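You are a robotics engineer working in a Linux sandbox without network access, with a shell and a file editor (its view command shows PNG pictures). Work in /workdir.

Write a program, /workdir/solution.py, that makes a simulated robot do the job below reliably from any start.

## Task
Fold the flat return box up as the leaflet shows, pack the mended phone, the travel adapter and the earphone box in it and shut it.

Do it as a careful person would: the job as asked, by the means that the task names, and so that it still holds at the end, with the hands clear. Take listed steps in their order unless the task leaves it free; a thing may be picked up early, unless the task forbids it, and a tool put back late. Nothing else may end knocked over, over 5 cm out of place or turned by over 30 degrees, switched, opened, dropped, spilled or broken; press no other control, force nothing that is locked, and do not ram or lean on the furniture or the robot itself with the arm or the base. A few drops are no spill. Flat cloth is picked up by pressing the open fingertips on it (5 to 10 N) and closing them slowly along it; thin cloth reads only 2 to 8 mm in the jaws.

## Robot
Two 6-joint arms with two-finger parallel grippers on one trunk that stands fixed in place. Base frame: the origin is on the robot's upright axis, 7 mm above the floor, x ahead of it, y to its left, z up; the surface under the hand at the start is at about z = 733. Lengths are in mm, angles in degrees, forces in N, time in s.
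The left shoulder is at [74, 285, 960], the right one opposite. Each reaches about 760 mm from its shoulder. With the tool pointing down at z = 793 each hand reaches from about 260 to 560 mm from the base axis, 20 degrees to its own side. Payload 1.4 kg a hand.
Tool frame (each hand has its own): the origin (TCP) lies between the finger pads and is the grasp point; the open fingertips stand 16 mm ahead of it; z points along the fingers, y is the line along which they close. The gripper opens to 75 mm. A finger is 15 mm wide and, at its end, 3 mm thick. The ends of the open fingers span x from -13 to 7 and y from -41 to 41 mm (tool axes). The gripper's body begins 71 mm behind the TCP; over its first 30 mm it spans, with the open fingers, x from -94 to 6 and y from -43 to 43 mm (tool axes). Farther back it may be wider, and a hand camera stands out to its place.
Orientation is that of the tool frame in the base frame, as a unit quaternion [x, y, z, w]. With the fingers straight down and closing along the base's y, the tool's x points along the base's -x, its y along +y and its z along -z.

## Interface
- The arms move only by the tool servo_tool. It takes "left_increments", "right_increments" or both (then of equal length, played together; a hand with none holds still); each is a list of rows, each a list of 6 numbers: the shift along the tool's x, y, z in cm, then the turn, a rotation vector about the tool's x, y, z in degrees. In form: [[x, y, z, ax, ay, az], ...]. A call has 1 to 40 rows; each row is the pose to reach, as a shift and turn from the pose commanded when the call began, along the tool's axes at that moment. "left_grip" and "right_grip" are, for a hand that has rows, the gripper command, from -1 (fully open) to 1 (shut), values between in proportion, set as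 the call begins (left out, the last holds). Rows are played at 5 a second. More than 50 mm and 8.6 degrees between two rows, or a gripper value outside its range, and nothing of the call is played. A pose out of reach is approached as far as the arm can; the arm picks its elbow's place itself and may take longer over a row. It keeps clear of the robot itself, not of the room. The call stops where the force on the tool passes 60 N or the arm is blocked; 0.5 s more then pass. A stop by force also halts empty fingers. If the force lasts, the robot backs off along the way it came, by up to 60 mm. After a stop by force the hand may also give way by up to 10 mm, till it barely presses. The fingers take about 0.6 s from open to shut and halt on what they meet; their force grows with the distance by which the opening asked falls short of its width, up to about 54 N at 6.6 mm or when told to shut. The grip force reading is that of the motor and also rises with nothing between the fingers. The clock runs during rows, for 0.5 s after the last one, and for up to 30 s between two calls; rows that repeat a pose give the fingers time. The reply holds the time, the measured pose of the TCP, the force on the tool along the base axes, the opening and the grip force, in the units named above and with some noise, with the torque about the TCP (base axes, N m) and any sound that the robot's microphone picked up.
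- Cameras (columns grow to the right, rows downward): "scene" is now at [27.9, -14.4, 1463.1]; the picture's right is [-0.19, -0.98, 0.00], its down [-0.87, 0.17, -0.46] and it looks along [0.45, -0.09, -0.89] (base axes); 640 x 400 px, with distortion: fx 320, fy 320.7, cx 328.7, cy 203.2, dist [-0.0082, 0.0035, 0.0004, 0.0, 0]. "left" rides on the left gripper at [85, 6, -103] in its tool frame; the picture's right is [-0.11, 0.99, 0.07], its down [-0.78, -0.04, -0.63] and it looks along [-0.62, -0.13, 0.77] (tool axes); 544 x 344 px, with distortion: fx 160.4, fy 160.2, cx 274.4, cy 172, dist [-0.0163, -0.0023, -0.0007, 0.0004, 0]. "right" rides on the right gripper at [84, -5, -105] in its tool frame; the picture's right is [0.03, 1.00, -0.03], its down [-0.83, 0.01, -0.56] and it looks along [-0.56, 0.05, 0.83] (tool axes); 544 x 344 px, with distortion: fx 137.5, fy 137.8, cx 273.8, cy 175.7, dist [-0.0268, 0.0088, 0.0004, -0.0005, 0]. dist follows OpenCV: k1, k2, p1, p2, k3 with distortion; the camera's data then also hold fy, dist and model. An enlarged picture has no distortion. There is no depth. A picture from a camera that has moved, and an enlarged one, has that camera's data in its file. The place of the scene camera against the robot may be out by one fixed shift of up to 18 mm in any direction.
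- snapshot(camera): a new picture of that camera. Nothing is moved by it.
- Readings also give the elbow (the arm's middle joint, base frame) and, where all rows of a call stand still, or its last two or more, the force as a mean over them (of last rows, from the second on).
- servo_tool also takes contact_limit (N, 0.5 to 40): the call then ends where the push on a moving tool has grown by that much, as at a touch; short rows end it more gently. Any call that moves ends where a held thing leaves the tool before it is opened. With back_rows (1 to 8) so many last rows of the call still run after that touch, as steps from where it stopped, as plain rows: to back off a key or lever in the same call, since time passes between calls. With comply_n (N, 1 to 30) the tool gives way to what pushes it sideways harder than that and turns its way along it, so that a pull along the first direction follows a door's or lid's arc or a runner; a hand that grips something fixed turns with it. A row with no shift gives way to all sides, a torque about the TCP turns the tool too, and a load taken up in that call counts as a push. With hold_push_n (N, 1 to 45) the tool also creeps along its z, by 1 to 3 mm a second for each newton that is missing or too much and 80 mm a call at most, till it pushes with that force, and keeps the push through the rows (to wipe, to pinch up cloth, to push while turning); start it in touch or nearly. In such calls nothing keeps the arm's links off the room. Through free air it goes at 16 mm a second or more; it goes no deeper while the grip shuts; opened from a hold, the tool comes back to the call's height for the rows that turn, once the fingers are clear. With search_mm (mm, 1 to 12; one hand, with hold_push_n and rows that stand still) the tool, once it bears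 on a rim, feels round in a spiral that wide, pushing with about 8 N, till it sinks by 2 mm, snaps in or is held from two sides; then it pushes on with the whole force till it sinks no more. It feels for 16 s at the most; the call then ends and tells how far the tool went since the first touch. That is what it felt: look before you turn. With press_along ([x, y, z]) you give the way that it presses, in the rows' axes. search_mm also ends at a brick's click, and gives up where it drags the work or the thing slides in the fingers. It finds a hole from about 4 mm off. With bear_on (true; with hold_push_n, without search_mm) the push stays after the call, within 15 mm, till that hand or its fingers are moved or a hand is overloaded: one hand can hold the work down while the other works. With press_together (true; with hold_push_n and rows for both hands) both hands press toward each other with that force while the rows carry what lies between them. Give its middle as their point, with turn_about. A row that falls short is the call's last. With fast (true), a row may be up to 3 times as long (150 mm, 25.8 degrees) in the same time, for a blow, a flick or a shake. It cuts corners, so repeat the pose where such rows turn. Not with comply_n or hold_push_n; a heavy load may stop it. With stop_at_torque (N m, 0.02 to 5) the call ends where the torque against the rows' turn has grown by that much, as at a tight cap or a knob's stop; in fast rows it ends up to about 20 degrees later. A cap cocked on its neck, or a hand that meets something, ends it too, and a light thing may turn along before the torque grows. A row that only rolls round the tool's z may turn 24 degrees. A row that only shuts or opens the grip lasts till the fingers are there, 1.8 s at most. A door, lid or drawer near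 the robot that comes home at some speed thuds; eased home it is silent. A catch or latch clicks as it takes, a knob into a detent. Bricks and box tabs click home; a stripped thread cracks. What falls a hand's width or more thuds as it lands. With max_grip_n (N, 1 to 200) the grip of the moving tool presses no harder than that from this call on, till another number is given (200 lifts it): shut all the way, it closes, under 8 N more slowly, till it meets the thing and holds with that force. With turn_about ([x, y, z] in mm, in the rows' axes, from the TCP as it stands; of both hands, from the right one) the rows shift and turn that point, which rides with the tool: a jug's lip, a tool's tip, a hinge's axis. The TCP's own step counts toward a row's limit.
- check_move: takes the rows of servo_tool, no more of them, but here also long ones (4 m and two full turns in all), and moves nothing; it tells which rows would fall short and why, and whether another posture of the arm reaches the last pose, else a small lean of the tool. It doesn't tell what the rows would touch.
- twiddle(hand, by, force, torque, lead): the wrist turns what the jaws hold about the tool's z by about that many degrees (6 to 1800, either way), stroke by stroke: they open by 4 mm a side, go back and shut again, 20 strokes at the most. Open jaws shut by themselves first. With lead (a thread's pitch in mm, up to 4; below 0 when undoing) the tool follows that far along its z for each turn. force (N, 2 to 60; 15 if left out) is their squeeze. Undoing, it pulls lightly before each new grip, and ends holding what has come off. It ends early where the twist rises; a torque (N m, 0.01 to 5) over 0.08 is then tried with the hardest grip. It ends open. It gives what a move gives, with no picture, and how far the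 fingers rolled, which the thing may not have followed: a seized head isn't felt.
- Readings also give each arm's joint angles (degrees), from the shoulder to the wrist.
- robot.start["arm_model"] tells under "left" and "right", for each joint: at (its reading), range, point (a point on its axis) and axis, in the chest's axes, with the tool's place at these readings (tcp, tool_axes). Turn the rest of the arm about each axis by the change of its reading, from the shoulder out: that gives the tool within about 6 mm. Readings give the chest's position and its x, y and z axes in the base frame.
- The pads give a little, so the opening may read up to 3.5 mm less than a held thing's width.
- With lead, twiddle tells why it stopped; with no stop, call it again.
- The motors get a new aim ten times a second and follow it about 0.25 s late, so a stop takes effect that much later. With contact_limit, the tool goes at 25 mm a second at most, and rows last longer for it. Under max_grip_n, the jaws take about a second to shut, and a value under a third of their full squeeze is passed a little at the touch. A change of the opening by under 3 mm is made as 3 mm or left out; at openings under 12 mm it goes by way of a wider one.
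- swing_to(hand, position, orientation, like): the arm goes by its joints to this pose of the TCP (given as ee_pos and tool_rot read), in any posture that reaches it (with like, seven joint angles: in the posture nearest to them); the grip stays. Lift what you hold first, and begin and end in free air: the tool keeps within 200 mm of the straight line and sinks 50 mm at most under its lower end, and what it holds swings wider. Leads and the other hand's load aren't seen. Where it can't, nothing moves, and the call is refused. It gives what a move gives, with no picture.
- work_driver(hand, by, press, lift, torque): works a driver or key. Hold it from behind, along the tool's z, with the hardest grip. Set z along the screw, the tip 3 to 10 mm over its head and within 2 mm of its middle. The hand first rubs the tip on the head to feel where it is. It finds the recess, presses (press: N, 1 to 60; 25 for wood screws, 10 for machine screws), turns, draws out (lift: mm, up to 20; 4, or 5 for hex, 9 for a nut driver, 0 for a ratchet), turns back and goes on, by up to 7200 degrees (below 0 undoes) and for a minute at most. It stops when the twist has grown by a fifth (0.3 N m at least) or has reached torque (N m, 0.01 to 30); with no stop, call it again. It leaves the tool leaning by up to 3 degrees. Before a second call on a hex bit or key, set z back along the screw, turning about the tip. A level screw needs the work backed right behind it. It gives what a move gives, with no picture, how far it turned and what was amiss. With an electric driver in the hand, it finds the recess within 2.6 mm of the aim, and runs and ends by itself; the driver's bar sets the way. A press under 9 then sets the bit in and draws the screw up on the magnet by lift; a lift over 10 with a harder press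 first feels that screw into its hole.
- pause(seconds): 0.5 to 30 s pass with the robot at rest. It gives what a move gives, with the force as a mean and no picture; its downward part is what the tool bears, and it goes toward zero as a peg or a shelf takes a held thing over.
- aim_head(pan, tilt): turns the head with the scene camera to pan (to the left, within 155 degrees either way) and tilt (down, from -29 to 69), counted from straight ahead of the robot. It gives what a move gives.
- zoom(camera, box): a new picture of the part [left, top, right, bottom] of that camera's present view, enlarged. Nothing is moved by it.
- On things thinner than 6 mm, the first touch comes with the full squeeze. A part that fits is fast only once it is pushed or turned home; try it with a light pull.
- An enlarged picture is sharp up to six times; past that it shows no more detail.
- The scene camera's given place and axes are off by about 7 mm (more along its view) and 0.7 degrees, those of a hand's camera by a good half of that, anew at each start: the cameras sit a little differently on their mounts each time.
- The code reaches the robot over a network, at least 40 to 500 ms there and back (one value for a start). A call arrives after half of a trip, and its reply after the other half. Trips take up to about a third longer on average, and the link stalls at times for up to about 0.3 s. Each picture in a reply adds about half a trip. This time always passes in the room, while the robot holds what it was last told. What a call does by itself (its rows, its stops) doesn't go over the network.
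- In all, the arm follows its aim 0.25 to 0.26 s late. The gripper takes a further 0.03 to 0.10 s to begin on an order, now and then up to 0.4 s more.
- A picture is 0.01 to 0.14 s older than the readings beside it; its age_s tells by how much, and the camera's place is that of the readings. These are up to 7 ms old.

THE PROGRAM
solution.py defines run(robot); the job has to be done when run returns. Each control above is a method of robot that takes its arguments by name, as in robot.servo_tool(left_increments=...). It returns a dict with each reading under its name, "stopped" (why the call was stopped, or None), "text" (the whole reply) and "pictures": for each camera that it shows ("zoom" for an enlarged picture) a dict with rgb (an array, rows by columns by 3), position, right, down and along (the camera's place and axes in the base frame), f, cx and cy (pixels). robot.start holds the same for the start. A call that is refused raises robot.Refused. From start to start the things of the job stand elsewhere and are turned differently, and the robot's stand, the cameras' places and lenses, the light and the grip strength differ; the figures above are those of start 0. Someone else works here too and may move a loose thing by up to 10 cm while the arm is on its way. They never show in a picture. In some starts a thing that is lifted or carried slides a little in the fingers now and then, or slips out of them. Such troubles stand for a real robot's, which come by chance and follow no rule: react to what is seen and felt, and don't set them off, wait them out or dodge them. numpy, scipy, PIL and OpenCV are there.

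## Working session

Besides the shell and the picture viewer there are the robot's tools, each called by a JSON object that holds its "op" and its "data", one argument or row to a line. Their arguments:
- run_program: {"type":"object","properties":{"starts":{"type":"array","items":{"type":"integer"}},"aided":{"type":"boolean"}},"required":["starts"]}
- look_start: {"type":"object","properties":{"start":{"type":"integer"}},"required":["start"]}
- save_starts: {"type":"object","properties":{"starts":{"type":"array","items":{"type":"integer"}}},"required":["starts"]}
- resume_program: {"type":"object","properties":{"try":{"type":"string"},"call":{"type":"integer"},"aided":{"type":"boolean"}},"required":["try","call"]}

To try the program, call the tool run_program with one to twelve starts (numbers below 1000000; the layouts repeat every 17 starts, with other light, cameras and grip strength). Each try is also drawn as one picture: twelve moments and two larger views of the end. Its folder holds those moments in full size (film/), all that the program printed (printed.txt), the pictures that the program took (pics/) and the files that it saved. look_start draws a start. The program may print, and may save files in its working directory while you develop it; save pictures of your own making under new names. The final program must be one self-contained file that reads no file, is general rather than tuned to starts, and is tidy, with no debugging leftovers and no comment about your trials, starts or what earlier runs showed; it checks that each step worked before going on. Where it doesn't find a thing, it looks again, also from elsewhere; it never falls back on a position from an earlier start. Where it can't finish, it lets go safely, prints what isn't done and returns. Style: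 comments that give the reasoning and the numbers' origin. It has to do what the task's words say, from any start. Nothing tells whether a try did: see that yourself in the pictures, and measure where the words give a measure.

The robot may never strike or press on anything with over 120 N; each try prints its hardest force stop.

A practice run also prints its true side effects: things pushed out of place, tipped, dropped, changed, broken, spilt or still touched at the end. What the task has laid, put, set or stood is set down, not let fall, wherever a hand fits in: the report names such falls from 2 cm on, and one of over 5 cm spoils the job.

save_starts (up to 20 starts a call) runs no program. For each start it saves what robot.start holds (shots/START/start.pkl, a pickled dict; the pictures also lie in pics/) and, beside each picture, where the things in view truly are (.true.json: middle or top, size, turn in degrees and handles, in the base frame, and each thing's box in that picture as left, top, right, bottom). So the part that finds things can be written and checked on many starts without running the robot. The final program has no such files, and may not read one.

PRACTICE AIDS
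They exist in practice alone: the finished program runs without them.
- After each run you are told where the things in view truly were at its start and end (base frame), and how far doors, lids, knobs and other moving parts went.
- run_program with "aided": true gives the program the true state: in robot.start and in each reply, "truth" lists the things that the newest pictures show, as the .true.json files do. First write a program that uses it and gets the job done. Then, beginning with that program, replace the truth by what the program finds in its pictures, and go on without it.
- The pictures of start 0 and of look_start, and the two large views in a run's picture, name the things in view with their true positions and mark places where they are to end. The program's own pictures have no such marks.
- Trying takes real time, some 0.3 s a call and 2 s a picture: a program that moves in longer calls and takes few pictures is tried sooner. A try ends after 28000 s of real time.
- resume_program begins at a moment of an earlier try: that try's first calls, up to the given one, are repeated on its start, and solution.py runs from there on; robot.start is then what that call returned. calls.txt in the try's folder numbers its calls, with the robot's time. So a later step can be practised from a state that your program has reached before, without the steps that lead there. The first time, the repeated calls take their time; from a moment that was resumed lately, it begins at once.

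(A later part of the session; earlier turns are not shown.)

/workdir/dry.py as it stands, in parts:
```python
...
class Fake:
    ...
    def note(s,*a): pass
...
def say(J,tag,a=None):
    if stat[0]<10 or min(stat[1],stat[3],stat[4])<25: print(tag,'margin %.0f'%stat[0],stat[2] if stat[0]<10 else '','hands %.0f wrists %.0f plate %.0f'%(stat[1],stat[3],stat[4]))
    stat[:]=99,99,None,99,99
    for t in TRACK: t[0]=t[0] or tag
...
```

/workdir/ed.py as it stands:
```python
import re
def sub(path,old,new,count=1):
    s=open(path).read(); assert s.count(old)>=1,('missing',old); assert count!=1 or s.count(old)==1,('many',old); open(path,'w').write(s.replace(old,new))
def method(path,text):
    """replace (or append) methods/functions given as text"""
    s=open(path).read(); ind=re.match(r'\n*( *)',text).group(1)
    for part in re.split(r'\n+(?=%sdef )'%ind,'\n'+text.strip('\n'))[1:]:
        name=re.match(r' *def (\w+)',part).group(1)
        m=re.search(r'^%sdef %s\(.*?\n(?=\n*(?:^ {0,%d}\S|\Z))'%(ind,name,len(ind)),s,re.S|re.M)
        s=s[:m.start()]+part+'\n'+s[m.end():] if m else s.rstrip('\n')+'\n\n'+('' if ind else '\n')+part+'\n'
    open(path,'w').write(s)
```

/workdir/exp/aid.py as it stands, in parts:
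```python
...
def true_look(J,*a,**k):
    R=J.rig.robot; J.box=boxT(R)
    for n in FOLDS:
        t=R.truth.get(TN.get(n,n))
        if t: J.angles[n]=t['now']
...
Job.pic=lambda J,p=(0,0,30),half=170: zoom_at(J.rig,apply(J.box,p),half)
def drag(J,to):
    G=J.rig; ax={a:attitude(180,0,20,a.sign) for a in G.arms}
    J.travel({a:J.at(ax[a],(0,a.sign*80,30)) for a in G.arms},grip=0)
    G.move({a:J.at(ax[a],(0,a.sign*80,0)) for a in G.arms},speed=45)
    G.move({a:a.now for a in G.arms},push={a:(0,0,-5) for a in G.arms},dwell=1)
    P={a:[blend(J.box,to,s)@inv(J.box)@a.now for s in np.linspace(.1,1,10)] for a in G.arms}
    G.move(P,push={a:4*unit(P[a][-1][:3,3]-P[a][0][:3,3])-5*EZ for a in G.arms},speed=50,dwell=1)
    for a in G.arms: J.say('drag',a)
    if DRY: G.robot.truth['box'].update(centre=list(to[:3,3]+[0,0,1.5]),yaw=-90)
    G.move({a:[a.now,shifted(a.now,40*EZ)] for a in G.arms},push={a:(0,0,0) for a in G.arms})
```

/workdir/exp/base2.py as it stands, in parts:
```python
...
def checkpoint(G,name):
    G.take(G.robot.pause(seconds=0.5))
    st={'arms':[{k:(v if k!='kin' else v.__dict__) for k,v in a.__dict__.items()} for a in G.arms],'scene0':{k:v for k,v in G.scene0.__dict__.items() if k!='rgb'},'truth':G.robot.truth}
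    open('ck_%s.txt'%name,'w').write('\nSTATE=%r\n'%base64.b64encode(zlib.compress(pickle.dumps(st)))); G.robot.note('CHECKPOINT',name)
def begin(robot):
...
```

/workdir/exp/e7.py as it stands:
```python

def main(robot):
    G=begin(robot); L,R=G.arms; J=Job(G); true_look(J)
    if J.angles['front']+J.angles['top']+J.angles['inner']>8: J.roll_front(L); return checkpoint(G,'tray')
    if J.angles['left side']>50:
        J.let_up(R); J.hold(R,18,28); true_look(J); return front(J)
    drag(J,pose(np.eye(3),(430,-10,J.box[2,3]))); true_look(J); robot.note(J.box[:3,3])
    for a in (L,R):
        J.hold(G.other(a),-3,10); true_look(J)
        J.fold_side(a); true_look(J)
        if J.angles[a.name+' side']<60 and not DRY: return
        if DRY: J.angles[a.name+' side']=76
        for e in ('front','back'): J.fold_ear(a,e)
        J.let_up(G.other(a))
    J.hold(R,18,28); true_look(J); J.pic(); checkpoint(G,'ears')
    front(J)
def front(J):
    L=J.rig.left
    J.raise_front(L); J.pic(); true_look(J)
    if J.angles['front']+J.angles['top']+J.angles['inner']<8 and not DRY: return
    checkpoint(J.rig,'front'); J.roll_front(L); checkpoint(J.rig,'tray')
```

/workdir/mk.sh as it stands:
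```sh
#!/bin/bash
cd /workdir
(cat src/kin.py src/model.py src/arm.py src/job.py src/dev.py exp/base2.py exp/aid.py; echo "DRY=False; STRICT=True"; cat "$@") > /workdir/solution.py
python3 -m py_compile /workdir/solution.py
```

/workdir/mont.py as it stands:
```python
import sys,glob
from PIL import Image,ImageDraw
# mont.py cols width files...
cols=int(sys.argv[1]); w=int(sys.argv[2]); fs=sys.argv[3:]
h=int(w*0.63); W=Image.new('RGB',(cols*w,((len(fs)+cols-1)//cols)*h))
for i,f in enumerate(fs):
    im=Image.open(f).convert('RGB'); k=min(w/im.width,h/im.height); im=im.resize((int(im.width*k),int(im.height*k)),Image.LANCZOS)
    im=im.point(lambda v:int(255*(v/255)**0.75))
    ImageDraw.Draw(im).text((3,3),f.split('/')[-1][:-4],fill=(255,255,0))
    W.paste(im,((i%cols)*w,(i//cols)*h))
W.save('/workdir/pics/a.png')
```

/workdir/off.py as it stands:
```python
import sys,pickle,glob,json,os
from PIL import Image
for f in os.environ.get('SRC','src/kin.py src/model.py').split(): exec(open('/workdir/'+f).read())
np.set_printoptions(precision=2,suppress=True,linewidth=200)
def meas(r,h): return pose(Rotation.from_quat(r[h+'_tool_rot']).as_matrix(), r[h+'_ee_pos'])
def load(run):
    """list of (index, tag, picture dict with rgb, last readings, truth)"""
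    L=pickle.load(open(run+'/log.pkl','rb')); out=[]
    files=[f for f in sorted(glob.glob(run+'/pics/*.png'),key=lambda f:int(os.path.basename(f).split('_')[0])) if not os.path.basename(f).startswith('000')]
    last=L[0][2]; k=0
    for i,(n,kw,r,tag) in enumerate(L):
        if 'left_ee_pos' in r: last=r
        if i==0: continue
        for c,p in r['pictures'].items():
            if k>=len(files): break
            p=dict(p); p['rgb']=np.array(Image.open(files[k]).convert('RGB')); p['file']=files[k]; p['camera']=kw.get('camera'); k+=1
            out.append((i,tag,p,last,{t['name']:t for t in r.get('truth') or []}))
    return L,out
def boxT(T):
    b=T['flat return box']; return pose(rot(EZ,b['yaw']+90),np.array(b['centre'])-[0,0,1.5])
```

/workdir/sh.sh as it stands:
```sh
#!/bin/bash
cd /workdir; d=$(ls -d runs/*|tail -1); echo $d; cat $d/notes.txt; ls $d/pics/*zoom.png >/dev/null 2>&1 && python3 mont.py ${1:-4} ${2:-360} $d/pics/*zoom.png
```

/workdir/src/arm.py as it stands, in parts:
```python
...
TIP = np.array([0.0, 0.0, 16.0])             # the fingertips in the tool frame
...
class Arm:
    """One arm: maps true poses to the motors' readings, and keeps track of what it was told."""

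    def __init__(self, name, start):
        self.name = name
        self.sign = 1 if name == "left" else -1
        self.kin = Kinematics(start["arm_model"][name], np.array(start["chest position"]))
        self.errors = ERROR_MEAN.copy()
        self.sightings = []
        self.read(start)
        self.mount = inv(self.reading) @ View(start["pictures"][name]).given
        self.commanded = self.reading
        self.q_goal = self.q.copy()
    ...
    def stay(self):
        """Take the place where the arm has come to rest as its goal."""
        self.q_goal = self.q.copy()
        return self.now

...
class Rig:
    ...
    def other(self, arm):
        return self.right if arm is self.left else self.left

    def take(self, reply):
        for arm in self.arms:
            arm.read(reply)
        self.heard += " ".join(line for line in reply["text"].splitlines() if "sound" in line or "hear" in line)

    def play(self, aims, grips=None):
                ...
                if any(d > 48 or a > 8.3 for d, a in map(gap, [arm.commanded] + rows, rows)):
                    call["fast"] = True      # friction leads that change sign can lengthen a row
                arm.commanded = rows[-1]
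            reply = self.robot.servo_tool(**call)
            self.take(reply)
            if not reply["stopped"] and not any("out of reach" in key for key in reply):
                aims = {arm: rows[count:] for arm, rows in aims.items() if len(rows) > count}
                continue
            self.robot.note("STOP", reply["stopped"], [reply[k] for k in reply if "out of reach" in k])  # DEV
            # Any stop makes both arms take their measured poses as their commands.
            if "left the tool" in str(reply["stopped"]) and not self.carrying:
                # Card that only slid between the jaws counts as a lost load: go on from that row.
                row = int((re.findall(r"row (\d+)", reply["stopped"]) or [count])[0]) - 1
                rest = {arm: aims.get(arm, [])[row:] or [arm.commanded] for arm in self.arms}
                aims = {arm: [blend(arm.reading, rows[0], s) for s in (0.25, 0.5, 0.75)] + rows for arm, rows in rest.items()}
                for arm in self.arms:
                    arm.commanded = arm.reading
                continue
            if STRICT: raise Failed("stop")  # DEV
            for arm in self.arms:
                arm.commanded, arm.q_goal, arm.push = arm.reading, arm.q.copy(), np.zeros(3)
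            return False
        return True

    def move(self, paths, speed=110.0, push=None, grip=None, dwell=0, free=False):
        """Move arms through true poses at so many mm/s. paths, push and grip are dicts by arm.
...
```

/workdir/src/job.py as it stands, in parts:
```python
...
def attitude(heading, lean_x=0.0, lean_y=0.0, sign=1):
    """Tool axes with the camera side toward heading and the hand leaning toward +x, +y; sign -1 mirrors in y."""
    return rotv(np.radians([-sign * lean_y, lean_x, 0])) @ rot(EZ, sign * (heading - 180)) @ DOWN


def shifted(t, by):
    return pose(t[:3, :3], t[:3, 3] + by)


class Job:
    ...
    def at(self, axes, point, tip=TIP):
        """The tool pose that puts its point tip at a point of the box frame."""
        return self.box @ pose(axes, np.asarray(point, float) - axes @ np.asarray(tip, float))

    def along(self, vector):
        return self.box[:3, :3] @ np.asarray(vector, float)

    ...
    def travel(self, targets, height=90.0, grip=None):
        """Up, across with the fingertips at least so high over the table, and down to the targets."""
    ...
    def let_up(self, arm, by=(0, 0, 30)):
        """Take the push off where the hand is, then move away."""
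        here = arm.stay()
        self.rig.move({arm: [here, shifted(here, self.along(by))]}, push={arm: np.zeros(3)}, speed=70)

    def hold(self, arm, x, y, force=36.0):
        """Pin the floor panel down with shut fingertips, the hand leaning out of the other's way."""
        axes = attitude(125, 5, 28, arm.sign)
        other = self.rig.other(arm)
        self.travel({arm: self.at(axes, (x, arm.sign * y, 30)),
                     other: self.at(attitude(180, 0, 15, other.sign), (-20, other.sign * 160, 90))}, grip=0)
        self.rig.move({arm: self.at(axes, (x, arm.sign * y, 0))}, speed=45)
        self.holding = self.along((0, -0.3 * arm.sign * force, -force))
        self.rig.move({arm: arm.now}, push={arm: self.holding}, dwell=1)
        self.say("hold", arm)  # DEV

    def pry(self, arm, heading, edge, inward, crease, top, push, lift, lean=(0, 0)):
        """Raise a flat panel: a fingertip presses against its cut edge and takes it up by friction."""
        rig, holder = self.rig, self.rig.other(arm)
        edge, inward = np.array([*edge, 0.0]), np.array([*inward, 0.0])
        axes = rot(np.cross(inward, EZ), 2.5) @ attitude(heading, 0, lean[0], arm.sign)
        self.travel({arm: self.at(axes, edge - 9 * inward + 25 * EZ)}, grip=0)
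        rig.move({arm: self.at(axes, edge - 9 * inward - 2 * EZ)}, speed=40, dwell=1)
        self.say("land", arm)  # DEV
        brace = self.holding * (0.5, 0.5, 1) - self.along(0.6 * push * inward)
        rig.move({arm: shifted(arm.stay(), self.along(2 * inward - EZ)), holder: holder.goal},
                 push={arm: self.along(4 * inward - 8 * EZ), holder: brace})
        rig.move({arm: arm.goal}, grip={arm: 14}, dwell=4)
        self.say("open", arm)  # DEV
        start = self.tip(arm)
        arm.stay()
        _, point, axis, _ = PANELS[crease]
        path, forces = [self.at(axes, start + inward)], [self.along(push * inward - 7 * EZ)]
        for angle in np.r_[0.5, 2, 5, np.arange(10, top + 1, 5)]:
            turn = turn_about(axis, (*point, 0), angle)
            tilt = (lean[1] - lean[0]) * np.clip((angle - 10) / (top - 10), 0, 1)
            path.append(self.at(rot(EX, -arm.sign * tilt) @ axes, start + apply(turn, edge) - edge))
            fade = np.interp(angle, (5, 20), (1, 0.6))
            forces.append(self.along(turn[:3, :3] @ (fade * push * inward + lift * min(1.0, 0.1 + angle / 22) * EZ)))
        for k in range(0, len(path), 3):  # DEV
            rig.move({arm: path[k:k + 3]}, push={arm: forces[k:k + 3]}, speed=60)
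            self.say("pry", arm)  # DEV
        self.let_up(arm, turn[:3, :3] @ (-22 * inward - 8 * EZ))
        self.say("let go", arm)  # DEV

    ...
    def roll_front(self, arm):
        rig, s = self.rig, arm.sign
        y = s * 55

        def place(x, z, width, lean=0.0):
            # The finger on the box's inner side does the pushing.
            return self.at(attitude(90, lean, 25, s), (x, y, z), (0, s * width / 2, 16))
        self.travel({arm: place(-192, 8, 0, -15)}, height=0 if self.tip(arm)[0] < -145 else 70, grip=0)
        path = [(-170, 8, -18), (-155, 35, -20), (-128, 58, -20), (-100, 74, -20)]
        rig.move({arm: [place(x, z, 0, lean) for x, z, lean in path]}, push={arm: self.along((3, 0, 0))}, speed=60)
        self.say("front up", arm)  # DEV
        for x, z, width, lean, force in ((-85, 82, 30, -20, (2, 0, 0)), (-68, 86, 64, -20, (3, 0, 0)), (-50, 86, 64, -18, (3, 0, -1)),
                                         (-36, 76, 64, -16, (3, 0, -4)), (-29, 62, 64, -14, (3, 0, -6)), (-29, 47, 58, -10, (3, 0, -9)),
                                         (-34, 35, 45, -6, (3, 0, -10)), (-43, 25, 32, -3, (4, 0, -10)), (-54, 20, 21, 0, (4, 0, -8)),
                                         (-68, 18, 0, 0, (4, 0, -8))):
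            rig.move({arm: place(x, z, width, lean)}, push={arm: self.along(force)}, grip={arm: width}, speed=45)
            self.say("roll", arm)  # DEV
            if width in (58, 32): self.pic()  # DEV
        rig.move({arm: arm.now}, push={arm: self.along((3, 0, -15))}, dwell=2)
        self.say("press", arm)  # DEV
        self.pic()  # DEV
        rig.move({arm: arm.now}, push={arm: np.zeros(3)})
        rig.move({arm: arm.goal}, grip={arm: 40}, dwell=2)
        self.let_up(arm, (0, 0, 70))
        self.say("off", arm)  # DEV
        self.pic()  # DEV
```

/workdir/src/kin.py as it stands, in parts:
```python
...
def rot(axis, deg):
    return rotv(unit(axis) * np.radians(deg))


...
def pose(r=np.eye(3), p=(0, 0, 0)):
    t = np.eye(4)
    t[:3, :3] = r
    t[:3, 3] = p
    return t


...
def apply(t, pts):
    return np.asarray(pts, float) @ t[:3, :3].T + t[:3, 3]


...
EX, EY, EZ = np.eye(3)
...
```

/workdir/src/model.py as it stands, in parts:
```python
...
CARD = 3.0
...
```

{"op": "resume_program", "data": {
  "try": "028_start4",
  "call": 105,
  "aided": true
}}

```text
start 4: the program ran to its end; ended at 333 s after 23 calls; force stops 0; side effects: pb box is still touched; picture: runs/029_start4/film.png
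truly, at the start (base frame, mm): flat return box middle [418.0, -38.0, 739.0], turned -88.0 degrees; mended phone middle [517.0, 209.0, 746.0], turned -16.0 degrees; flat return box inside top [419.0, -38.0, 741.0], turned -88.0 degrees; travel adapter middle [469.0, -274.0, 749.0], turned 77.0 degrees; earphone box middle [380.0, -263.0, 748.0], turned -22.0 degrees; flat return box left front ear middle [316.0, 74.0, 739.0], turned to -0.0 degrees (shut 90.0, open 0.0); flat return box inner wall middle [266.0, -43.0, 739.0], turned to -0.0 degrees (shut 90.0, open 0.0); flat return box right front ear middle [324.0, -157.0, 739.0], turned to -0.0 degrees (shut 90.0, open 0.0); flat return box wall top middle [294.0, -42.0, 739.0], turned to -0.0 degrees (shut 90.0, open 0.0); flat return box front wall middle [322.0, -41.0, 739.0], turned to -0.0 degrees (shut 90.0, open 0.0); flat return box right side middle [422.0, -154.0, 739.0], turned to 0.0 degrees (shut 90.0, open 0.0); flat return box left side middle [414.0, 78.0, 739.0], turned to 0.0 degrees (shut 90.0, open 0.0); flat return box right back ear middle [518.0, -151.0, 739.0], turned to 0.0 degrees (shut 90.0, open 0.0); blue charging lead middle [332.0, 285.0, 740.0]; narrow blue plug middle [436.0, 229.0, 742.0], turned -76.0 degrees; flat return box left back ear middle [509.0, 81.0, 739.0], turned to 0.0 degrees (shut 90.0, open 0.0)
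truly, at the end (base frame, mm): flat return box middle [434.0, -13.0, 739.0], turned -90.0 degrees; mended phone middle [517.0, 209.0, 746.0], turned -16.0 degrees; flat return box inside top [436.0, -13.0, 741.0], turned -90.0 degrees; travel adapter middle [469.0, -274.0, 749.0], turned 77.0 degrees; earphone box middle [380.0, -263.0, 748.0], turned -22.0 degrees; flat return box right side middle [434.0, -109.0, 764.0], turned to 80.8 degrees (shut 90.0, open 0.0); flat return box right back ear middle [506.0, -81.0, 768.0], turned to 82.3 degrees (shut 90.0, open 0.0); flat return box left front ear middle [362.0, 53.0, 768.0], turned to 83.1 degrees (shut 90.0, open 0.0); flat return box inner wall middle [353.0, -14.0, 796.0], turned to 68.1 degrees (shut 90.0, open 0.0); flat return box right front ear middle [362.0, -80.0, 768.0], turned to 81.2 degrees (shut 90.0, open 0.0); flat return box back wall middle [530.0, -13.0, 739.0], turned to 0.0 degrees (shut 90.0, open 0.0); flat return box wall top middle [332.0, -14.0, 781.0], turned to 32.2 degrees (shut 90.0, open 0.0); flat return box front wall middle [347.0, -14.0, 759.0], turned to 51.6 degrees (shut 90.0, open 0.0); flat return box left side middle [434.0, 82.0, 764.0], turned to 80.7 degrees (shut 90.0, open 0.0); flat return box left back ear middle [505.0, 56.0, 768.0], turned to 83.4 degrees (shut 90.0, open 0.0); flat return box lid middle [621.0, -12.0, 739.0], turned to -0.0 degrees (shut 90.0, open 0.0)
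truly, parts that move: flat return box left front ear turns from 90 (shut) to 0 (open) degrees: -0 at the start, -0 to 102.1 on the way, 83.1 at the end; flat return box inner wall turns from 90 (shut) to 0 (open) degrees: -0 at the start, -1.3 to 119.8 on the way, 68.1 at the end; flat return box right front ear turns from 90 (shut) to 0 (open) degrees: -0 at the start, -0 to 102.5 on the way, 81.2 at the end; flat return box wall top turns from 90 (shut) to 0 (open) degrees: -0 at the start, -0 to 62.8 on the way, 32.2 at the end; flat return box front wall turns from 90 (shut) to 0 (open) degrees: -0 at the start, -0 to 91.8 on the way, 51.6 at the end; flat return box right side turns from 90 (shut) to 0 (open) degrees: 0 at the start, 0 to 87.9 on the way, 80.8 at the end; flat return box left side turns from 90 (shut) to 0 (open) degrees: 0 at the start, 0 to 87.9 on the way, 80.7 at the end; flat return box right back ear turns from 90 (shut) to 0 (open) degrees: 0 at the start, 0 to 82.3 on the way, 82.3 at the end
```

```bash
cd /workdir && ./sh.sh 4 360
```

```text
runs/029_start4
[2] front up l -96,57,75 F -3,1,2 w0 fw=38 iw=10 lbe=83 lfe=83 ls=80 rbe=82 rfe=81 rs=81 wt=63  
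[3] roll l -97,56,77 F -3,0,-1 w30 fw=53 iw=8 wt=56  
[4] roll l -96,55,76 F -3,2,1 w64 fw=69 iw=6 lfe=84 rfe=84 rs=79 wt=49  
[5] roll l -73,54,78 F -3,1,0 w64 fw=83 iw=5 lfe=88 ls=79 rfe=88 wt=46  
[6] roll l -58,55,69 F -4,2,3 w64 fw=92 iw=11 lfe=100 ls=80 rfe=100 rs=80 wt=47  
[7] roll l -53,56,55 F -4,2,6 w64 iw=22 lfe=102 ls=83 rfe=102 rs=82 wt=56  
[8] roll l -51,57,43 F -5,3,10 w58 fw=91 iw=51 lfe=101 ls=84 rfe=101 rs=84 wt=48  
[10] roll l -48,57,28 F -2,-1,6 w45 iw=74 lfe=94 ls=85 rfe=94 rs=85 wt=51  
[11] STOP stopped in row 1 (left hand): the held thing left the tool; the commanded pose is now the measured one []
[12] roll l -53,57,20 F -4,1,8 w32 iw=87 lfe=93 ls=87 rfe=93 rs=87 wt=58  
[14] STOP stopped in row 1 (left hand): the held thing left the tool; the commanded pose is now the measured one []
[15] roll l -59,56,19 F -6,1,9 w21 fw=90 iw=102 lfe=91 rfe=91 wt=59  
[16] roll l -64,56,19 F -2,-0,11 w8 iw=120 lfe=90 ls=88 rfe=90 rs=88 wt=60  
[17] press l -64,57,18 F -6,4,16 w8 iw=119  
[21] off l -59,56,90 F -1,0,-1 w40 fw=52 iw=68 lfe=83 ls=81 rfe=81 rs=81 wt=32  
[23] CHECKPOINT tray
```

```bash
cd /workdir && python3 mont.py 2 620 $(ls runs/029_start4/pics/*zoom.png | tail -2); python3 -c "
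import pickle
L=pickle.load(open('runs/029_start4/log.pkl','rb'))
for t in L[18][2]['truth']:
    if any(k in t['name'] for k in ('inner','wall top','front wall')) or t['name']=='flat return box': print({k:v for k,v in t.items() if k!='box'})
print(L[17][2]['left_grip_force'])
"
```

```text
{'name': 'flat return box', 'centre': [434.0, -13.0, 739.0], 'size': [183.0, 143.0, 3.0], 'yaw': -90.0, 'tilt': 0, 'foot_top_z': [738.0, 741.0]}
{'name': 'flat return box inner wall', 'centre': [369.0, -14.0, 767.0], 'handles': [[369.0, -14.0, 751.0]], 'moves': 'turns', 'axis': [0.0, 1.0, 0.0], 'pivot': [369.0, -14.0, 792.0], 'now': 119.3, 'shut_open': [90.0, 0.0]}
{'name': 'flat return box front wall', 'centre': [363.0, -14.0, 764.0], 'moves': 'turns', 'axis': [0.0, 1.0, 0.0], 'pivot': [363.0, -14.0, 739.0], 'now': 90.5, 'shut_open': [90.0, 0.0]}
{'name': 'flat return box wall top', 'centre': [366.0, -14.0, 790.0], 'moves': 'turns', 'axis': [0.0, 1.0, 0.0], 'pivot': [363.0, -14.0, 788.0], 'now': 60.2, 'shut_open': [90.0, 0.0]}
40.2
```

View /workdir/pics/a.png

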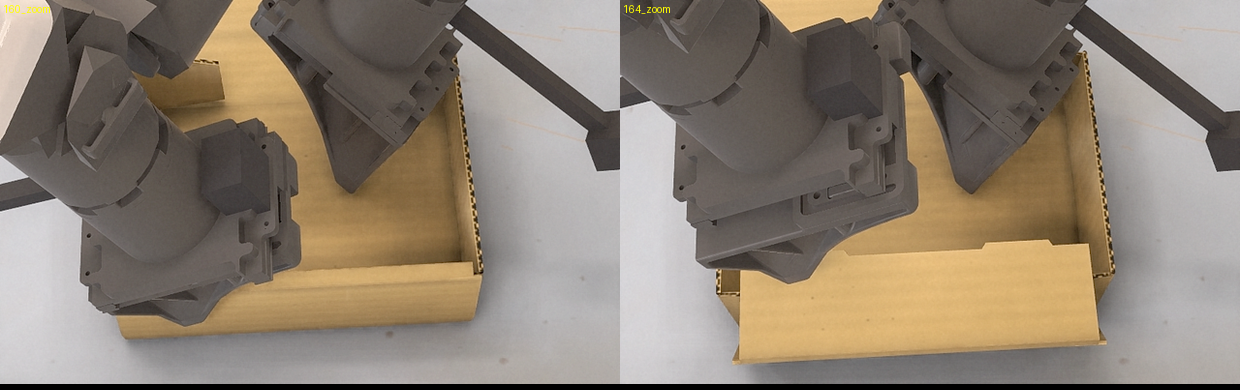

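```bash
cd /workdir && cat > /tmp/p.py <<'E'
from ed import *
sub('src/job.py',"(-68, 18, 0, 0, (4, 0, -8))):","(-64, 18, 9, 0, (4, 0, -8))):")
sub('src/job.py',"""            if width in (58, 32): self.pic()  # DEV
        rig.move({arm: arm.now}, push={arm: self.along((3, 0, -15))}, dwell=2)
        self.say("press", arm)  # DEV
        self.pic()  # DEV
        rig.move({arm: arm.now}, push={arm: np.zeros(3)})
""","""        presser = rig.other(arm)
        rig.move({arm: arm.stay()}, push={arm: -7 * EZ})
        self.let_up(presser)
        axes = attitude(180, 0, 20, -s)
        self.travel({presser: self.at(axes, (-67, -s * 50, 68))}, height=80)
        self.say("above", presser)  # DEV
        rig.move({presser: self.at(axes, (-67, -s * 50, 52))}, speed=35)
        for force in (10, 20, 30, 42):
            rig.move({presser: presser.goal}, push={presser: -force * EZ}, dwell=1)
            self.say("press", presser)  # DEV
        self.pic()  # DEV
        self.let_up(presser)
        self.say("pressed", presser)  # DEV
        rig.move({arm: arm.stay()}, push={arm: np.zeros(3)})
""")
sub('src/job.py','''            self.say("roll", arm)  # DEV
''','''        self.say("roll", arm)  # DEV
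''')
sub('src/arm.py','''            self.robot.note("STOP", reply["stopped"], [reply[k] for k in reply if "out of reach" in k])  # DEV
''','')
sub('src/arm.py','''            if STRICT: raise''','''            self.robot.note("STOP", reply["stopped"], [reply[k] for k in reply if "out of reach" in k])  # DEV
            if STRICT: raise''')
E
PYTHONPATH=. python3 /tmp/p.py; ./mk.sh exp/e7.py runs/028_start4/ck_front.txt && python3 dry.py
```

```text
front up margin 30  hands 99 wrists 58 plate 21
above margin 31  hands 28 wrists 12 plate 99
dry ok
```

{"op": "resume_program", "data": {
  "try": "028_start4",
  "call": 105,
  "aided": true
}}

```text
start 4: the program ran to its end; ended at 348 s after 28 calls; force stops 0; side effects: none; picture: runs/030_start4/film.png
truly, at the start (base frame, mm): flat return box middle [418.0, -38.0, 739.0], turned -88.0 degrees; mended phone middle [517.0, 209.0, 746.0], turned -16.0 degrees; flat return box inside top [419.0, -38.0, 741.0], turned -88.0 degrees; travel adapter middle [469.0, -274.0, 749.0], turned 77.0 degrees; earphone box middle [380.0, -263.0, 748.0], turned -22.0 degrees; flat return box left front ear middle [316.0, 74.0, 739.0], turned to -0.0 degrees (shut 90.0, open 0.0); flat return box inner wall middle [266.0, -43.0, 739.0], turned to -0.0 degrees (shut 90.0, open 0.0); flat return box right front ear middle [324.0, -157.0, 739.0], turned to -0.0 degrees (shut 90.0, open 0.0); flat return box wall top middle [294.0, -42.0, 739.0], turned to -0.0 degrees (shut 90.0, open 0.0); flat return box front wall middle [322.0, -41.0, 739.0], turned to -0.0 degrees (shut 90.0, open 0.0); flat return box right side middle [422.0, -154.0, 739.0], turned to 0.0 degrees (shut 90.0, open 0.0); flat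 return box left side middle [414.0, 78.0, 739.0], turned to 0.0 degrees (shut 90.0, open 0.0); flat return box right back ear middle [518.0, -151.0, 739.0], turned to 0.0 degrees (shut 90.0, open 0.0); blue charging lead middle [332.0, 285.0, 740.0]; narrow blue plug middle [436.0, 229.0, 742.0], turned -76.0 degrees; flat return box left back ear middle [509.0, 81.0, 739.0], turned to 0.0 degrees (shut 90.0, open 0.0)
truly, at the end (base frame, mm): flat return box middle [434.0, -13.0, 739.0], turned -90.0 degrees; mended phone middle [517.0, 209.0, 746.0], turned -16.0 degrees; flat return box inside top [436.0, -13.0, 741.0], turned -90.0 degrees; travel adapter middle [469.0, -274.0, 749.0], turned 77.0 degrees; earphone box middle [380.0, -263.0, 748.0], turned -22.0 degrees; flat return box right front ear middle [366.0, -76.0, 764.0], turned to 89.6 degrees (shut 90.0, open 0.0); flat return box left front ear middle [365.0, 49.0, 764.0], turned to 89.6 degrees (shut 90.0, open 0.0); flat return box wall top middle [366.0, -13.0, 789.0], turned to 81.2 degrees (shut 90.0, open 0.0); flat return box front wall middle [362.0, -13.0, 764.0], turned to 89.5 degrees (shut 90.0, open 0.0); flat return box inner wall middle [369.0, -13.0, 765.0], turned to 97.8 degrees (shut 90.0, open 0.0); flat return box right side middle [435.0, -105.0, 764.0], turned to 88.8 degrees (shut 90.0, open 0.0); flat return box left side middle [434.0, 79.0, 764.0], turned to 88.8 degrees (shut 90.0, open 0.0); flat return box left back ear middle [505.0, 52.0, 764.0], turned to 83.4 degrees (shut 90.0, open 0.0); flat return box right back ear middle [506.0, -77.0, 764.0], turned to 82.3 degrees (shut 90.0, open 0.0); flat return box back wall middle [530.0, -13.0, 739.0], turned to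 -0.1 degrees (shut 90.0, open 0.0); narrow blue plug middle [436.0, 229.0, 742.0], turned -76.0 degrees
truly, parts that move: flat return box left front ear turns from 90 (shut) to 0 (open) degrees: -0 at the start, -0 to 103.3 on the way, 89.6 at the end; flat return box inner wall turns from 90 (shut) to 0 (open) degrees: -0 at the start, -1.3 to 110.2 on the way, 97.8 at the end; flat return box right front ear turns from 90 (shut) to 0 (open) degrees: -0 at the start, -0 to 103.4 on the way, 89.6 at the end; flat return box wall top turns from 90 (shut) to 0 (open) degrees: -0 at the start, -0 to 82.4 on the way, 81.2 at the end; flat return box front wall turns from 90 (shut) to 0 (open) degrees: -0 at the start, -0 to 92 on the way, 89.5 at the end; flat return box right side turns from 90 (shut) to 0 (open) degrees: 0 at the start, 0 to 88.8 on the way, 88.8 at the end; flat return box left side turns from 90 (shut) to 0 (open) degrees: 0 at the start, 0 to 88.8 on the way, 88.8 at the end; flat return box right back ear turns from 90 (shut) to 0 (open) degrees: 0 at the start, 0 to 82.3 on the way, 82.3 at the end
```

```bash
cd /workdir && ./sh.sh 3 420
```

```text
runs/030_start4
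[2] front up l -96,57,75 F -3,1,2 w0 fw=38 iw=10 lbe=83 lfe=83 ls=80 rbe=82 rfe=81 rs=81 wt=63  
[13] roll l -64,55,20 F -2,1,9 w10 fw=90 iw=110 lfe=90 ls=88 rfe=90 rs=88 wt=68  
[16] above r -75,-55,59 F -1,0,0 w0 wt=69  
[18] press r -74,-56,50 F -0,-3,17 w0 wt=70  
[19] press r -76,-58,48 F 0,-2,27 w0 iw=103 ls=89 rs=89 wt=77  
[20] press r -78,-60,43 F -2,-2,34 w0 iw=100 wt=80  heard: click, click
[21] press r -78,-61,42 F 2,-1,48 w0 iw=99 wt=81  
[23] pressed r -83,-63,65 F -0,-1,-1 w0 iw=98 wt=82  
[26] off l -68,55,88 F -0,1,-2 w39 wt=81  
[28] CHECKPOINT tray
```

```bash
cd /workdir; ls runs | tail -3; grep -n pause runs/030_start4/calls.txt | tail -1; head -c 900 runs/009_start4/notes.txt; cat reach.py
```

```text
028_start4
029_start4
030_start4
133:133 347.7 s pause
[13] left [1.4, 0.7, 1.0, 1.6, 0.7, 1.1] [-1.7, 0.1, 1.2, -7.5, -3.6, -1.5, -19.0, -0.9, 11.3, -0.2, 0.0, -5.3, 0.2, -0.0, 0.0, 0.0, 0.1, 0.0, 0.6, 0.5, 0.0] [[0.2, 1.3, 0.9, 0.7, 0.7, 0.7], [-0.0, -0.1, -0.1, 0.0, -0.1, 0.0]]
[28] right [0.5, 0.6, 0.5, 0.4, 0.9, 0.9, 0.4] [-0.0, -0.5, 0.2, -1.2, 0.7, -1.3, -0.5, 2.9, -1.1, -0.6, -0.8, 1.2, -0.5, -0.3, -0.3, 0.0, 0.0, 0.1, 0.6, 0.2, -0.0] [[0.3, 1.3, 0.9, 0.6, 0.7, 0.5], [0.0, -0.0, -0.2, 0.1, -0.0, -0.0]]
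[31] CHECKPOINT cal
[33]  r tip [-2.9, -20.2, 2.9] e [-2.9, -0.2, 1.9] F [-0.8, -0.3, 2.7] w0  418 -38 739 -88 0 
[34]  r tip [-3.7, -23.1, -1.0] e [-0.7, -2.8, -3.9] F [1.2, 0.2, 21.6] w0  418 -38 739 -88 0 
[36] (10, 8) l tip [-3.0, 149.9, -3.2] e [-2.9, 2.9, -0.2] F [-0.1, 1.5, 7.0] w0  418 -38 739 -88 0 
[38]  l tip [-3.3, 148.9, -3.0] e [-0.2, 0.9, 0.2] F [0.3, 4.5, 5.1] w0  418 -38 739 -88 0 
[39]  l tip [-3.4, 148.5, -3.0] e [0.exec(open('off.py').read())
s=pickle.load(open('shots/4/start.pkl','rb'))
K={h:Kinematics(s['arm_model'][h],np.array(s['chest position'])) for h in ('left','right')}
DOWN=np.diag([-1.,1,-1])
def ik(h,R,p):
    k=K[h]; t=pose(R,np.array(p,float)-R@[0,0,16]); sg=1 if h=='left' else -1
    j1=np.degrees(np.arctan2(300*sg-p[1],p[0]-60)); best=None
    for j6 in (0,80,-80):
        q=k.inverse(t,[j1,50,100,30,90,j6])
        if q is not None:
            q[5]=(q[5]+180)%360-180
            if best is None or k.margin(q)>k.margin(best): best=q
            if k.margin(q)>0: break
    return best
if __name__=='__main__':
    print('left arm, along its own plane (y=300): radial x range for pitch (+ = fingers point back), margin 8 (elbow<=165)')
    for z in (740,790,850,900,950):
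        row=[]
        for pitch in (30,20,10,0,-20,-45,-70,-90):
            xs=[x for x in range(150,900,10) if K['left'].margin(ik('left',rot(EY,pitch)@DOWN,(x,300,z)))>8]
            row.append('%d:%s'%(pitch,(xs[0]-60,xs[-1]-60) if xs else None))
        print(z,*row)
    P=np.array([470,-70,900.]); d=unit(P-[60,-70,0]-[28,-14,1463]); z=unit([0.5,-0.85,0]); z=unit(z-d*(z@d)); print(z)
    for x in (-d,np.cross(d,z),-np.cross(d,z)): print(ik('left',np.c_[x,np.cross(z,x),z],P))
```

View /workdir/pics/a.png

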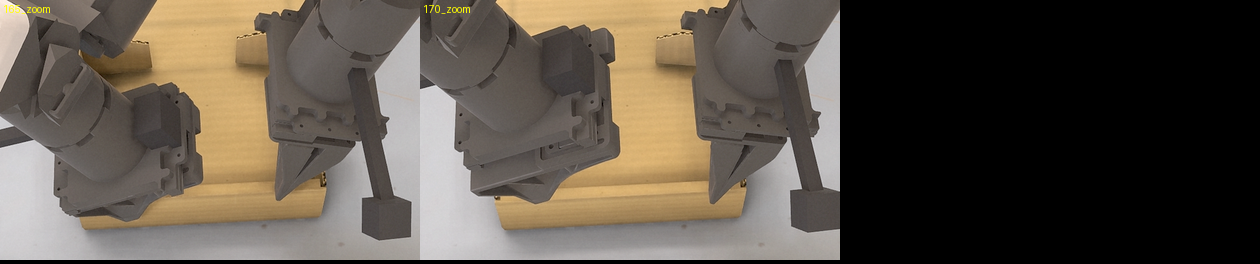

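```bash
cd /workdir && cat > exp/e10.py <<'E'

def main(robot):
    G=begin(robot); L,R=G.arms; J=Job(G); true_look(J)
    def probe(tag):
        for a in G.arms:
            c=a.goal; es=[]
            for d in (1,-1):
                G.move({a:[shifted(c,d*np.array([15,15,15.])),c]},dwell=2,speed=60); es.append(apply(a.now,TIP)-apply(a.goal,TIP))
            robot.note(tag,a.name,es[0],es[1])
    G.move({a:J.at(attitude(180,0,15,a.sign),(-40,a.sign*130,110)) for a in G.arms})
    probe('before')
    r=robot.check_move(right_increments=[[0,0,0,0,0,0]]); robot.note(r['text'][:500])
    for a in G.arms:
        r=robot.swing_to(hand=a.name,position=a.commanded[:3,3].tolist(),orientation=Rotation.from_matrix(a.commanded[:3,:3]).as_quat().tolist(),like=np.insert(a.q,2,0).tolist())
        G.take(r); robot.note(r['t'],r['stopped'],r['text'].splitlines()[-1],a.reading[:3,3]-a.commanded[:3,3])
    probe('after')
    checkpoint(G,'tray')
E
./mk.sh exp/e10.py runs/030_start4/ck_tray.txt
```

```text
(no output)
```

{"op": "resume_program", "data": {
  "try": "030_start4",
  "call": 133,
  "aided": true
}}

```text
start 4: the program ran to its end; ended at 376 s after 13 calls; force stops 0; side effects: none; picture: runs/031_start4/film.png
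truly, at the start (base frame, mm): flat return box middle [418.0, -38.0, 739.0], turned -88.0 degrees; mended phone middle [517.0, 209.0, 746.0], turned -16.0 degrees; flat return box inside top [419.0, -38.0, 741.0], turned -88.0 degrees; travel adapter middle [469.0, -274.0, 749.0], turned 77.0 degrees; earphone box middle [380.0, -263.0, 748.0], turned -22.0 degrees; flat return box left front ear middle [316.0, 74.0, 739.0], turned to -0.0 degrees (shut 90.0, open 0.0); flat return box inner wall middle [266.0, -43.0, 739.0], turned to -0.0 degrees (shut 90.0, open 0.0); flat return box right front ear middle [324.0, -157.0, 739.0], turned to -0.0 degrees (shut 90.0, open 0.0); flat return box wall top middle [294.0, -42.0, 739.0], turned to -0.0 degrees (shut 90.0, open 0.0); flat return box front wall middle [322.0, -41.0, 739.0], turned to -0.0 degrees (shut 90.0, open 0.0); flat return box right side middle [422.0, -154.0, 739.0], turned to 0.0 degrees (shut 90.0, open 0.0); flat return box left side middle [414.0, 78.0, 739.0], turned to 0.0 degrees (shut 90.0, open 0.0); flat return box right back ear middle [518.0, -151.0, 739.0], turned to 0.0 degrees (shut 90.0, open 0.0); blue charging lead middle [332.0, 285.0, 740.0]; narrow blue plug middle [436.0, 229.0, 742.0], turned -76.0 degrees; flat return box left back ear middle [509.0, 81.0, 739.0], turned to 0.0 degrees (shut 90.0, open 0.0)
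truly, at the end (base frame, mm): flat return box middle [434.0, -13.0, 739.0], turned -90.0 degrees; mended phone middle [517.0, 209.0, 746.0], turned -16.0 degrees; flat return box inside top [436.0, -13.0, 741.0], turned -90.0 degrees; travel adapter middle [469.0, -274.0, 749.0], turned 77.0 degrees; earphone box middle [380.0, -263.0, 748.0], turned -22.0 degrees; flat return box right side middle [435.0, -105.0, 764.0], turned to 88.8 degrees (shut 90.0, open 0.0); flat return box left side middle [434.0, 79.0, 764.0], turned to 88.8 degrees (shut 90.0, open 0.0); flat return box left front ear middle [365.0, 49.0, 764.0], turned to 89.6 degrees (shut 90.0, open 0.0); flat return box right front ear middle [366.0, -76.0, 764.0], turned to 89.6 degrees (shut 90.0, open 0.0); flat return box wall top middle [366.0, -13.0, 789.0], turned to 81.2 degrees (shut 90.0, open 0.0); flat return box inner wall middle [369.0, -13.0, 765.0], turned to 97.8 degrees (shut 90.0, open 0.0); flat return box right back ear middle [506.0, -77.0, 764.0], turned to 82.3 degrees (shut 90.0, open 0.0); flat return box front wall middle [362.0, -13.0, 764.0], turned to 89.5 degrees (shut 90.0, open 0.0); flat return box left back ear middle [505.0, 52.0, 764.0], turned to 83.4 degrees (shut 90.0, open 0.0); narrow blue plug middle [436.0, 229.0, 742.0], turned -76.0 degrees; blue charging lead middle [332.0, 285.0, 740.0]
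truly, parts that move: flat return box left front ear turns from 90 (shut) to 0 (open) degrees: -0 at the start, -0 to 103.3 on the way, 89.6 at the end; flat return box inner wall turns from 90 (shut) to 0 (open) degrees: -0 at the start, -1.3 to 110.2 on the way, 97.8 at the end; flat return box right front ear turns from 90 (shut) to 0 (open) degrees: -0 at the start, -0 to 103.4 on the way, 89.6 at the end; flat return box wall top turns from 90 (shut) to 0 (open) degrees: -0 at the start, -0 to 82.4 on the way, 81.2 at the end; flat return box front wall turns from 90 (shut) to 0 (open) degrees: -0 at the start, -0 to 92 on the way, 89.5 at the end; flat return box right side turns from 90 (shut) to 0 (open) degrees: 0 at the start, 0 to 88.8 on the way, 88.8 at the end; flat return box left side turns from 90 (shut) to 0 (open) degrees: 0 at the start, 0 to 88.8 on the way, 88.8 at the end; flat return box right back ear turns from 90 (shut) to 0 (open) degrees: 0 at the start, 0 to 82.3 on the way, 82.3 at the end
```

```bash
cd /workdir && ./sh.sh 3 420
```

```text
runs/031_start4
[3] before left [0.8, 1.4, -1.1] [1.5, 0.3, 0.3]
[5] before right [-5.2, -1.4, -7.8] [-5.1, -2.5, -6.9]
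[6] every row is in reach
[7] 363.4 None head pan, tilt: [-3.2, 60.7] [0.9, 0.2, 3.3]
[8] 364.4 None head pan, tilt: [-3.2, 60.7] [-4.0, -4.1, -2.8]
[10] after left [-0.1, 0.7, -2.2] [-0.6, -0.7, -0.0]
[12] after right [-0.0, -1.0, -1.6] [0.0, -2.3, -0.6]
[13] CHECKPOINT tray
```

```bash
cd /workdir && cat > /tmp/p.py <<'E'
from ed import *
sub('src/arm.py','''    """One arm: maps true poses to the motors' readings, and keeps track of what it was told."""
''','''    """One arm: maps true poses to the motors' readings, and keeps track of what it was told."""

    adrift = False       # after a stop the commanded pose is known only to some millimetres
''')
sub('src/arm.py','''            # Any stop makes both arms take their measured poses as their commands.
''','''            # Any stop makes both arms take their measured poses as their commands.
            self.left.adrift = self.right.adrift = True
''')
method('src/arm.py','''
    def anchor(self, arm):
        """In free air: rows are relative, so restate the commanded pose by the one call that takes it whole."""
        try:
            self.take(self.robot.swing_to(hand=arm.name, position=arm.commanded[:3, 3].tolist(), like=np.insert(arm.q, 2, 0).tolist(),
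                                          orientation=Rotation.from_matrix(arm.commanded[:3, :3]).as_quat().tolist()))
            arm.adrift = False
        except self.robot.Refused:
            self.robot.note("ANCHOR REFUSED")  # DEV
            pass
''')
sub('src/job.py','''push={arm: np.zeros(3)}, speed=70)

    def hold''','''push={arm: np.zeros(3)}, speed=70)
        if arm.adrift:
            self.rig.anchor(arm)

    def hold''')
sub('exp/aid.py','def drag(J,to):','def drag(J,to,y=80):')
sub('exp/aid.py','a.sign*80','a.sign*y',0)
E
PYTHONPATH=. python3 /tmp/p.py
cat > exp/e11.py <<'E'

def main(robot):
    G=begin(robot); L,R=G.arms; J=Job(G); true_look(J)
    drag(J,pose(np.eye(3),(315,-10,J.box[2,3])),58); robot.snapshot(camera='scene'); true_look(J); robot.note(J.box[:3,3]); checkpoint(G,'near')
    J.hold(R,170,10); true_look(J)
    J.pry(L,180,(182,127.7),(0,-1),'left wing',50,11.0,5.5)
    def place(angle, radius=31.0):
        return J.at(attitude(180, -5, np.clip(65 - 0.3 * angle, 20, 35)),(190, 87.2, CARD / 2) + rot(EX, angle) @ (0, radius, -3))
    J.travel({L: place(9, 55)}, height=0)
    steps = [(12, 36, 0, 0), (25, 30, 4, 3), (45, 27, 3, 5), (70, 27, 1, 6), (95, 27, 1, 6), (115, 27, 1, 6.5), (138, 27, 1, 7),(160,27,1,8),(175,27,0,12)]
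    for part in (steps[:5],steps[5:7],steps[7:]):
        G.move({L: [place(a, r) for a, r, _, _ in part]},push={L: [J.along(rot(EX, a) @ (0, -i, t)) for a, _, i, t in part]}, speed=45)
        J.say('wing',L)
    J.pic((190,40,0),110)
    G.take(robot.pause(seconds=5))
    G.move({L: [place(110), place(80), place(50, 35), place(40, 60)]}, push={L: np.zeros(3)}, speed=70); J.pic((190,90,0),50); J.say('free',L)
E
./mk.sh exp/e11.py runs/031_start4/ck_tray.txt; python3 dry.py
```

```text
['main:790', 'pry:556', 'travel:530'] ('left', array([497., 127., 843.]), None)
```

```bash
cd /workdir && cat > /tmp/p.py <<'E'
from ed import *
sub('src/job.py','push, lift, lean=(0, 0)):','push, lift, lean=(0, 0), pitch=0):')
sub('src/job.py','attitude(heading, 0, lean[0], arm.sign)','attitude(heading, pitch, lean[0], arm.sign)')
sub('src/job.py','axes = attitude(125, 5, 28, arm.sign)','axes = attitude(125, 5 if x < 100 else -10, 28, arm.sign)')
sub('exp/e11.py',"50,11.0,5.5)","50,11.0,5.5,pitch=-10)")
E
PYTHONPATH=. python3 /tmp/p.py; ./mk.sh exp/e11.py runs/031_start4/ck_tray.txt; python3 dry.py; grep -n pause runs/031_start4/calls.txt | tail -1
```

```text
wing margin 35  hands 16 wrists 99 plate 99
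wing margin 32  hands 4 wrists 99 plate 99
dry ok
146:146 375.4 s pause
```

```bash
cd /workdir && sed -i 's/J.hold(R,170,10)/J.hold(R,170,32)/' exp/e11.py && ./mk.sh exp/e11.py runs/031_start4/ck_tray.txt; python3 dry.py
```

```text
wing margin 32  hands 25 wrists 99 plate 99
dry ok
```

{"op": "resume_program", "data": {
  "try": "031_start4",
  "call": 146,
  "aided": true
}}

```text
start 4: the program ran to its end; ended at 426 s after 23 calls; force stops 0; side effects: pb box lid is still touched; pb box left dust is still touched; picture: runs/032_start4/film.png
truly, at the start (base frame, mm): flat return box middle [418.0, -38.0, 739.0], turned -88.0 degrees; mended phone middle [517.0, 209.0, 746.0], turned -16.0 degrees; flat return box inside top [419.0, -38.0, 741.0], turned -88.0 degrees; travel adapter middle [469.0, -274.0, 749.0], turned 77.0 degrees; earphone box middle [380.0, -263.0, 748.0], turned -22.0 degrees; flat return box left front ear middle [316.0, 74.0, 739.0], turned to -0.0 degrees (shut 90.0, open 0.0); flat return box inner wall middle [266.0, -43.0, 739.0], turned to -0.0 degrees (shut 90.0, open 0.0); flat return box right front ear middle [324.0, -157.0, 739.0], turned to -0.0 degrees (shut 90.0, open 0.0); flat return box wall top middle [294.0, -42.0, 739.0], turned to -0.0 degrees (shut 90.0, open 0.0); flat return box front wall middle [322.0, -41.0, 739.0], turned to -0.0 degrees (shut 90.0, open 0.0); flat return box right side middle [422.0, -154.0, 739.0], turned to 0.0 degrees (shut 90.0, open 0.0); flat return box left side middle [414.0, 78.0, 739.0], turned to 0.0 degrees (shut 90.0, open 0.0); flat return box right back ear middle [518.0, -151.0, 739.0], turned to 0.0 degrees (shut 90.0, open 0.0); blue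 charging lead middle [332.0, 285.0, 740.0]; narrow blue plug middle [436.0, 229.0, 742.0], turned -76.0 degrees; flat return box left back ear middle [509.0, 81.0, 739.0], turned to 0.0 degrees (shut 90.0, open 0.0)
truly, at the end (base frame, mm): flat return box middle [347.0, -13.0, 739.0], turned -90.0 degrees; mended phone middle [517.0, 209.0, 746.0], turned -16.0 degrees; flat return box inside top [349.0, -13.0, 741.0], turned -90.0 degrees; travel adapter middle [469.0, -274.0, 749.0], turned 77.0 degrees; earphone box middle [380.0, -263.0, 748.0], turned -22.0 degrees; flat return box left lid wing middle [538.0, 56.0, 746.0], turned to 157.4 degrees (shut 90.0, open 0.0); flat return box lid middle [534.0, -14.0, 739.0], turned to 0.0 degrees (shut 90.0, open 0.0); flat return box right lid wing middle [537.0, -120.0, 739.0], turned to 0.1 degrees (shut 90.0, open 0.0); flat return box back wall middle [443.0, -14.0, 739.0], turned to -0.0 degrees (shut 90.0, open 0.0); flat return box right back ear middle [419.0, -78.0, 764.0], turned to 82.3 degrees (shut 90.0, open 0.0); flat return box lid flap middle [621.0, -14.0, 739.0], turned to 0.0 degrees (shut 90.0, open 0.0); flat return box left back ear middle [419.0, 51.0, 764.0], turned to 83.4 degrees (shut 90.0, open 0.0); flat return box right side middle [347.0, -105.0, 764.0], turned to 88.7 degrees (shut 90.0, open 0.0); flat return box left side middle [347.0, 79.0, 764.0], turned to 88.7 degrees (shut 90.0, open 0.0); narrow blue plug middle [436.0, 229.0, 742.0], turned -76.0 degrees; flat return box inner wall middle [282.0, -13.0, 765.0], turned to 98.0 degrees (shut 90.0, open 0.0)
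truly, parts that move: flat return box left front ear turns from 90 (shut) to 0 (open) degrees: -0 at the start, -0 to -0 on the way, -0 at the end; flat return box inner wall turns from 90 (shut) to 0 (open) degrees: -0 at the start, -0 to 98 on the way, 98 at the end; flat return box right front ear turns from 90 (shut) to 0 (open) degrees: -0 at the start, -0 to -0 on the way, -0 at the end; flat return box wall top turns from 90 (shut) to 0 (open) degrees: -0 at the start, -0 to 81.2 on the way, 81.1 at the end; flat return box front wall turns from 90 (shut) to 0 (open) degrees: -0 at the start, -0 to 89.5 on the way, 89.5 at the end; flat return box right side turns from 90 (shut) to 0 (open) degrees: 0 at the start, 0 to 88.8 on the way, 88.7 at the end; flat return box left side turns from 90 (shut) to 0 (open) degrees: 0 at the start, 0 to 88.8 on the way, 88.7 at the end; flat return box right back ear turns from 90 (shut) to 0 (open) degrees: 0 at the start, 0 to 82.3 on the way, 82.3 at the end
```

```bash
cd /workdir && ./sh.sh 2 480
```

```text
runs/032_start4
[4] drag l -127,57,3 F 4,-2,5 w0 fw=90 iw=98 lbe=83 ls=89 rbe=82 rs=89 wt=81 BOX -87,0,0,0,0 
[4] drag r -133,-53,3 F 3,2,4 w0  BOX -87,0,0,0,0 
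[6] [347.0, -13.0, 737.5]
[7] CHECKPOINT near
[10] hold r 157,-30,-6 F -0,-7,28 w0   
[12] land l 180,136,0 F -0,1,5 w0   
[14] open l 179,135,0 F -4,6,10 w12   
[15] pry l 180,133,2 F 3,8,-0 w13   
[16] pry l 181,132,11 F 0,7,-3 w13 llw=13  
[17] pry l 180,130,18 F 1,8,-2 w13 llw=23  
[18] pry l 180,122,29 F -2,10,2 w13 llw=43  
[19] pry l 179,119,33 F -5,9,3 w13 llw=51  
[20] let go l 179,139,47 F 3,-1,-0 w14 llw=24  
[22] wing l 189,80,29 F -3,3,2 w14 llw=116  
[23] wing l 184,63,16 F -2,3,4 w14 llw=157  
EXC Failed('the left arm cannot reach a pose') run:680 main:796 move:442
```

```bash
cd /workdir && cat > /tmp/p.py <<'E'
from ed import *
sub('exp/e11.py',"    drag(J,pose(np.eye(3),(315,-10,J.box[2,3])),58); robot.snapshot(camera='scene'); true_look(J); robot.note(J.box[:3,3]); checkpoint(G,'near')\n","")
sub('exp/e11.py',"attitude(180, -5, np.clip(65 - 0.3 * angle, 20, 35))","attitude(180, -12, np.clip(65 - 0.3 * angle, 20, 35))")
sub('exp/e11.py',"J.say('free',L)","""J.say('free',L)
    G.move({L: [place(a,27) for a in (60,90,120,150,178)]}, push={L: [J.along(rot(EX, a) @ (0, 0, t)) for a,t in ((60,0),(90,0),(120,3),(150,6),(180,30))]}, speed=45); J.say('hard',L)
    G.take(robot.pause(seconds=30))
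    G.move({L: [place(110), place(80), place(50, 35), place(40, 60)]}, push={L: np.zeros(3)}, speed=70); J.pic((190,90,0),50); J.say('free',L)
    G.take(robot.pause(seconds=30)); J.say('later',L)""")
E
PYTHONPATH=. python3 /tmp/p.py; ./mk.sh exp/e11.py runs/032_start4/ck_near.txt; python3 dry.py
```

```text
dry ok
```

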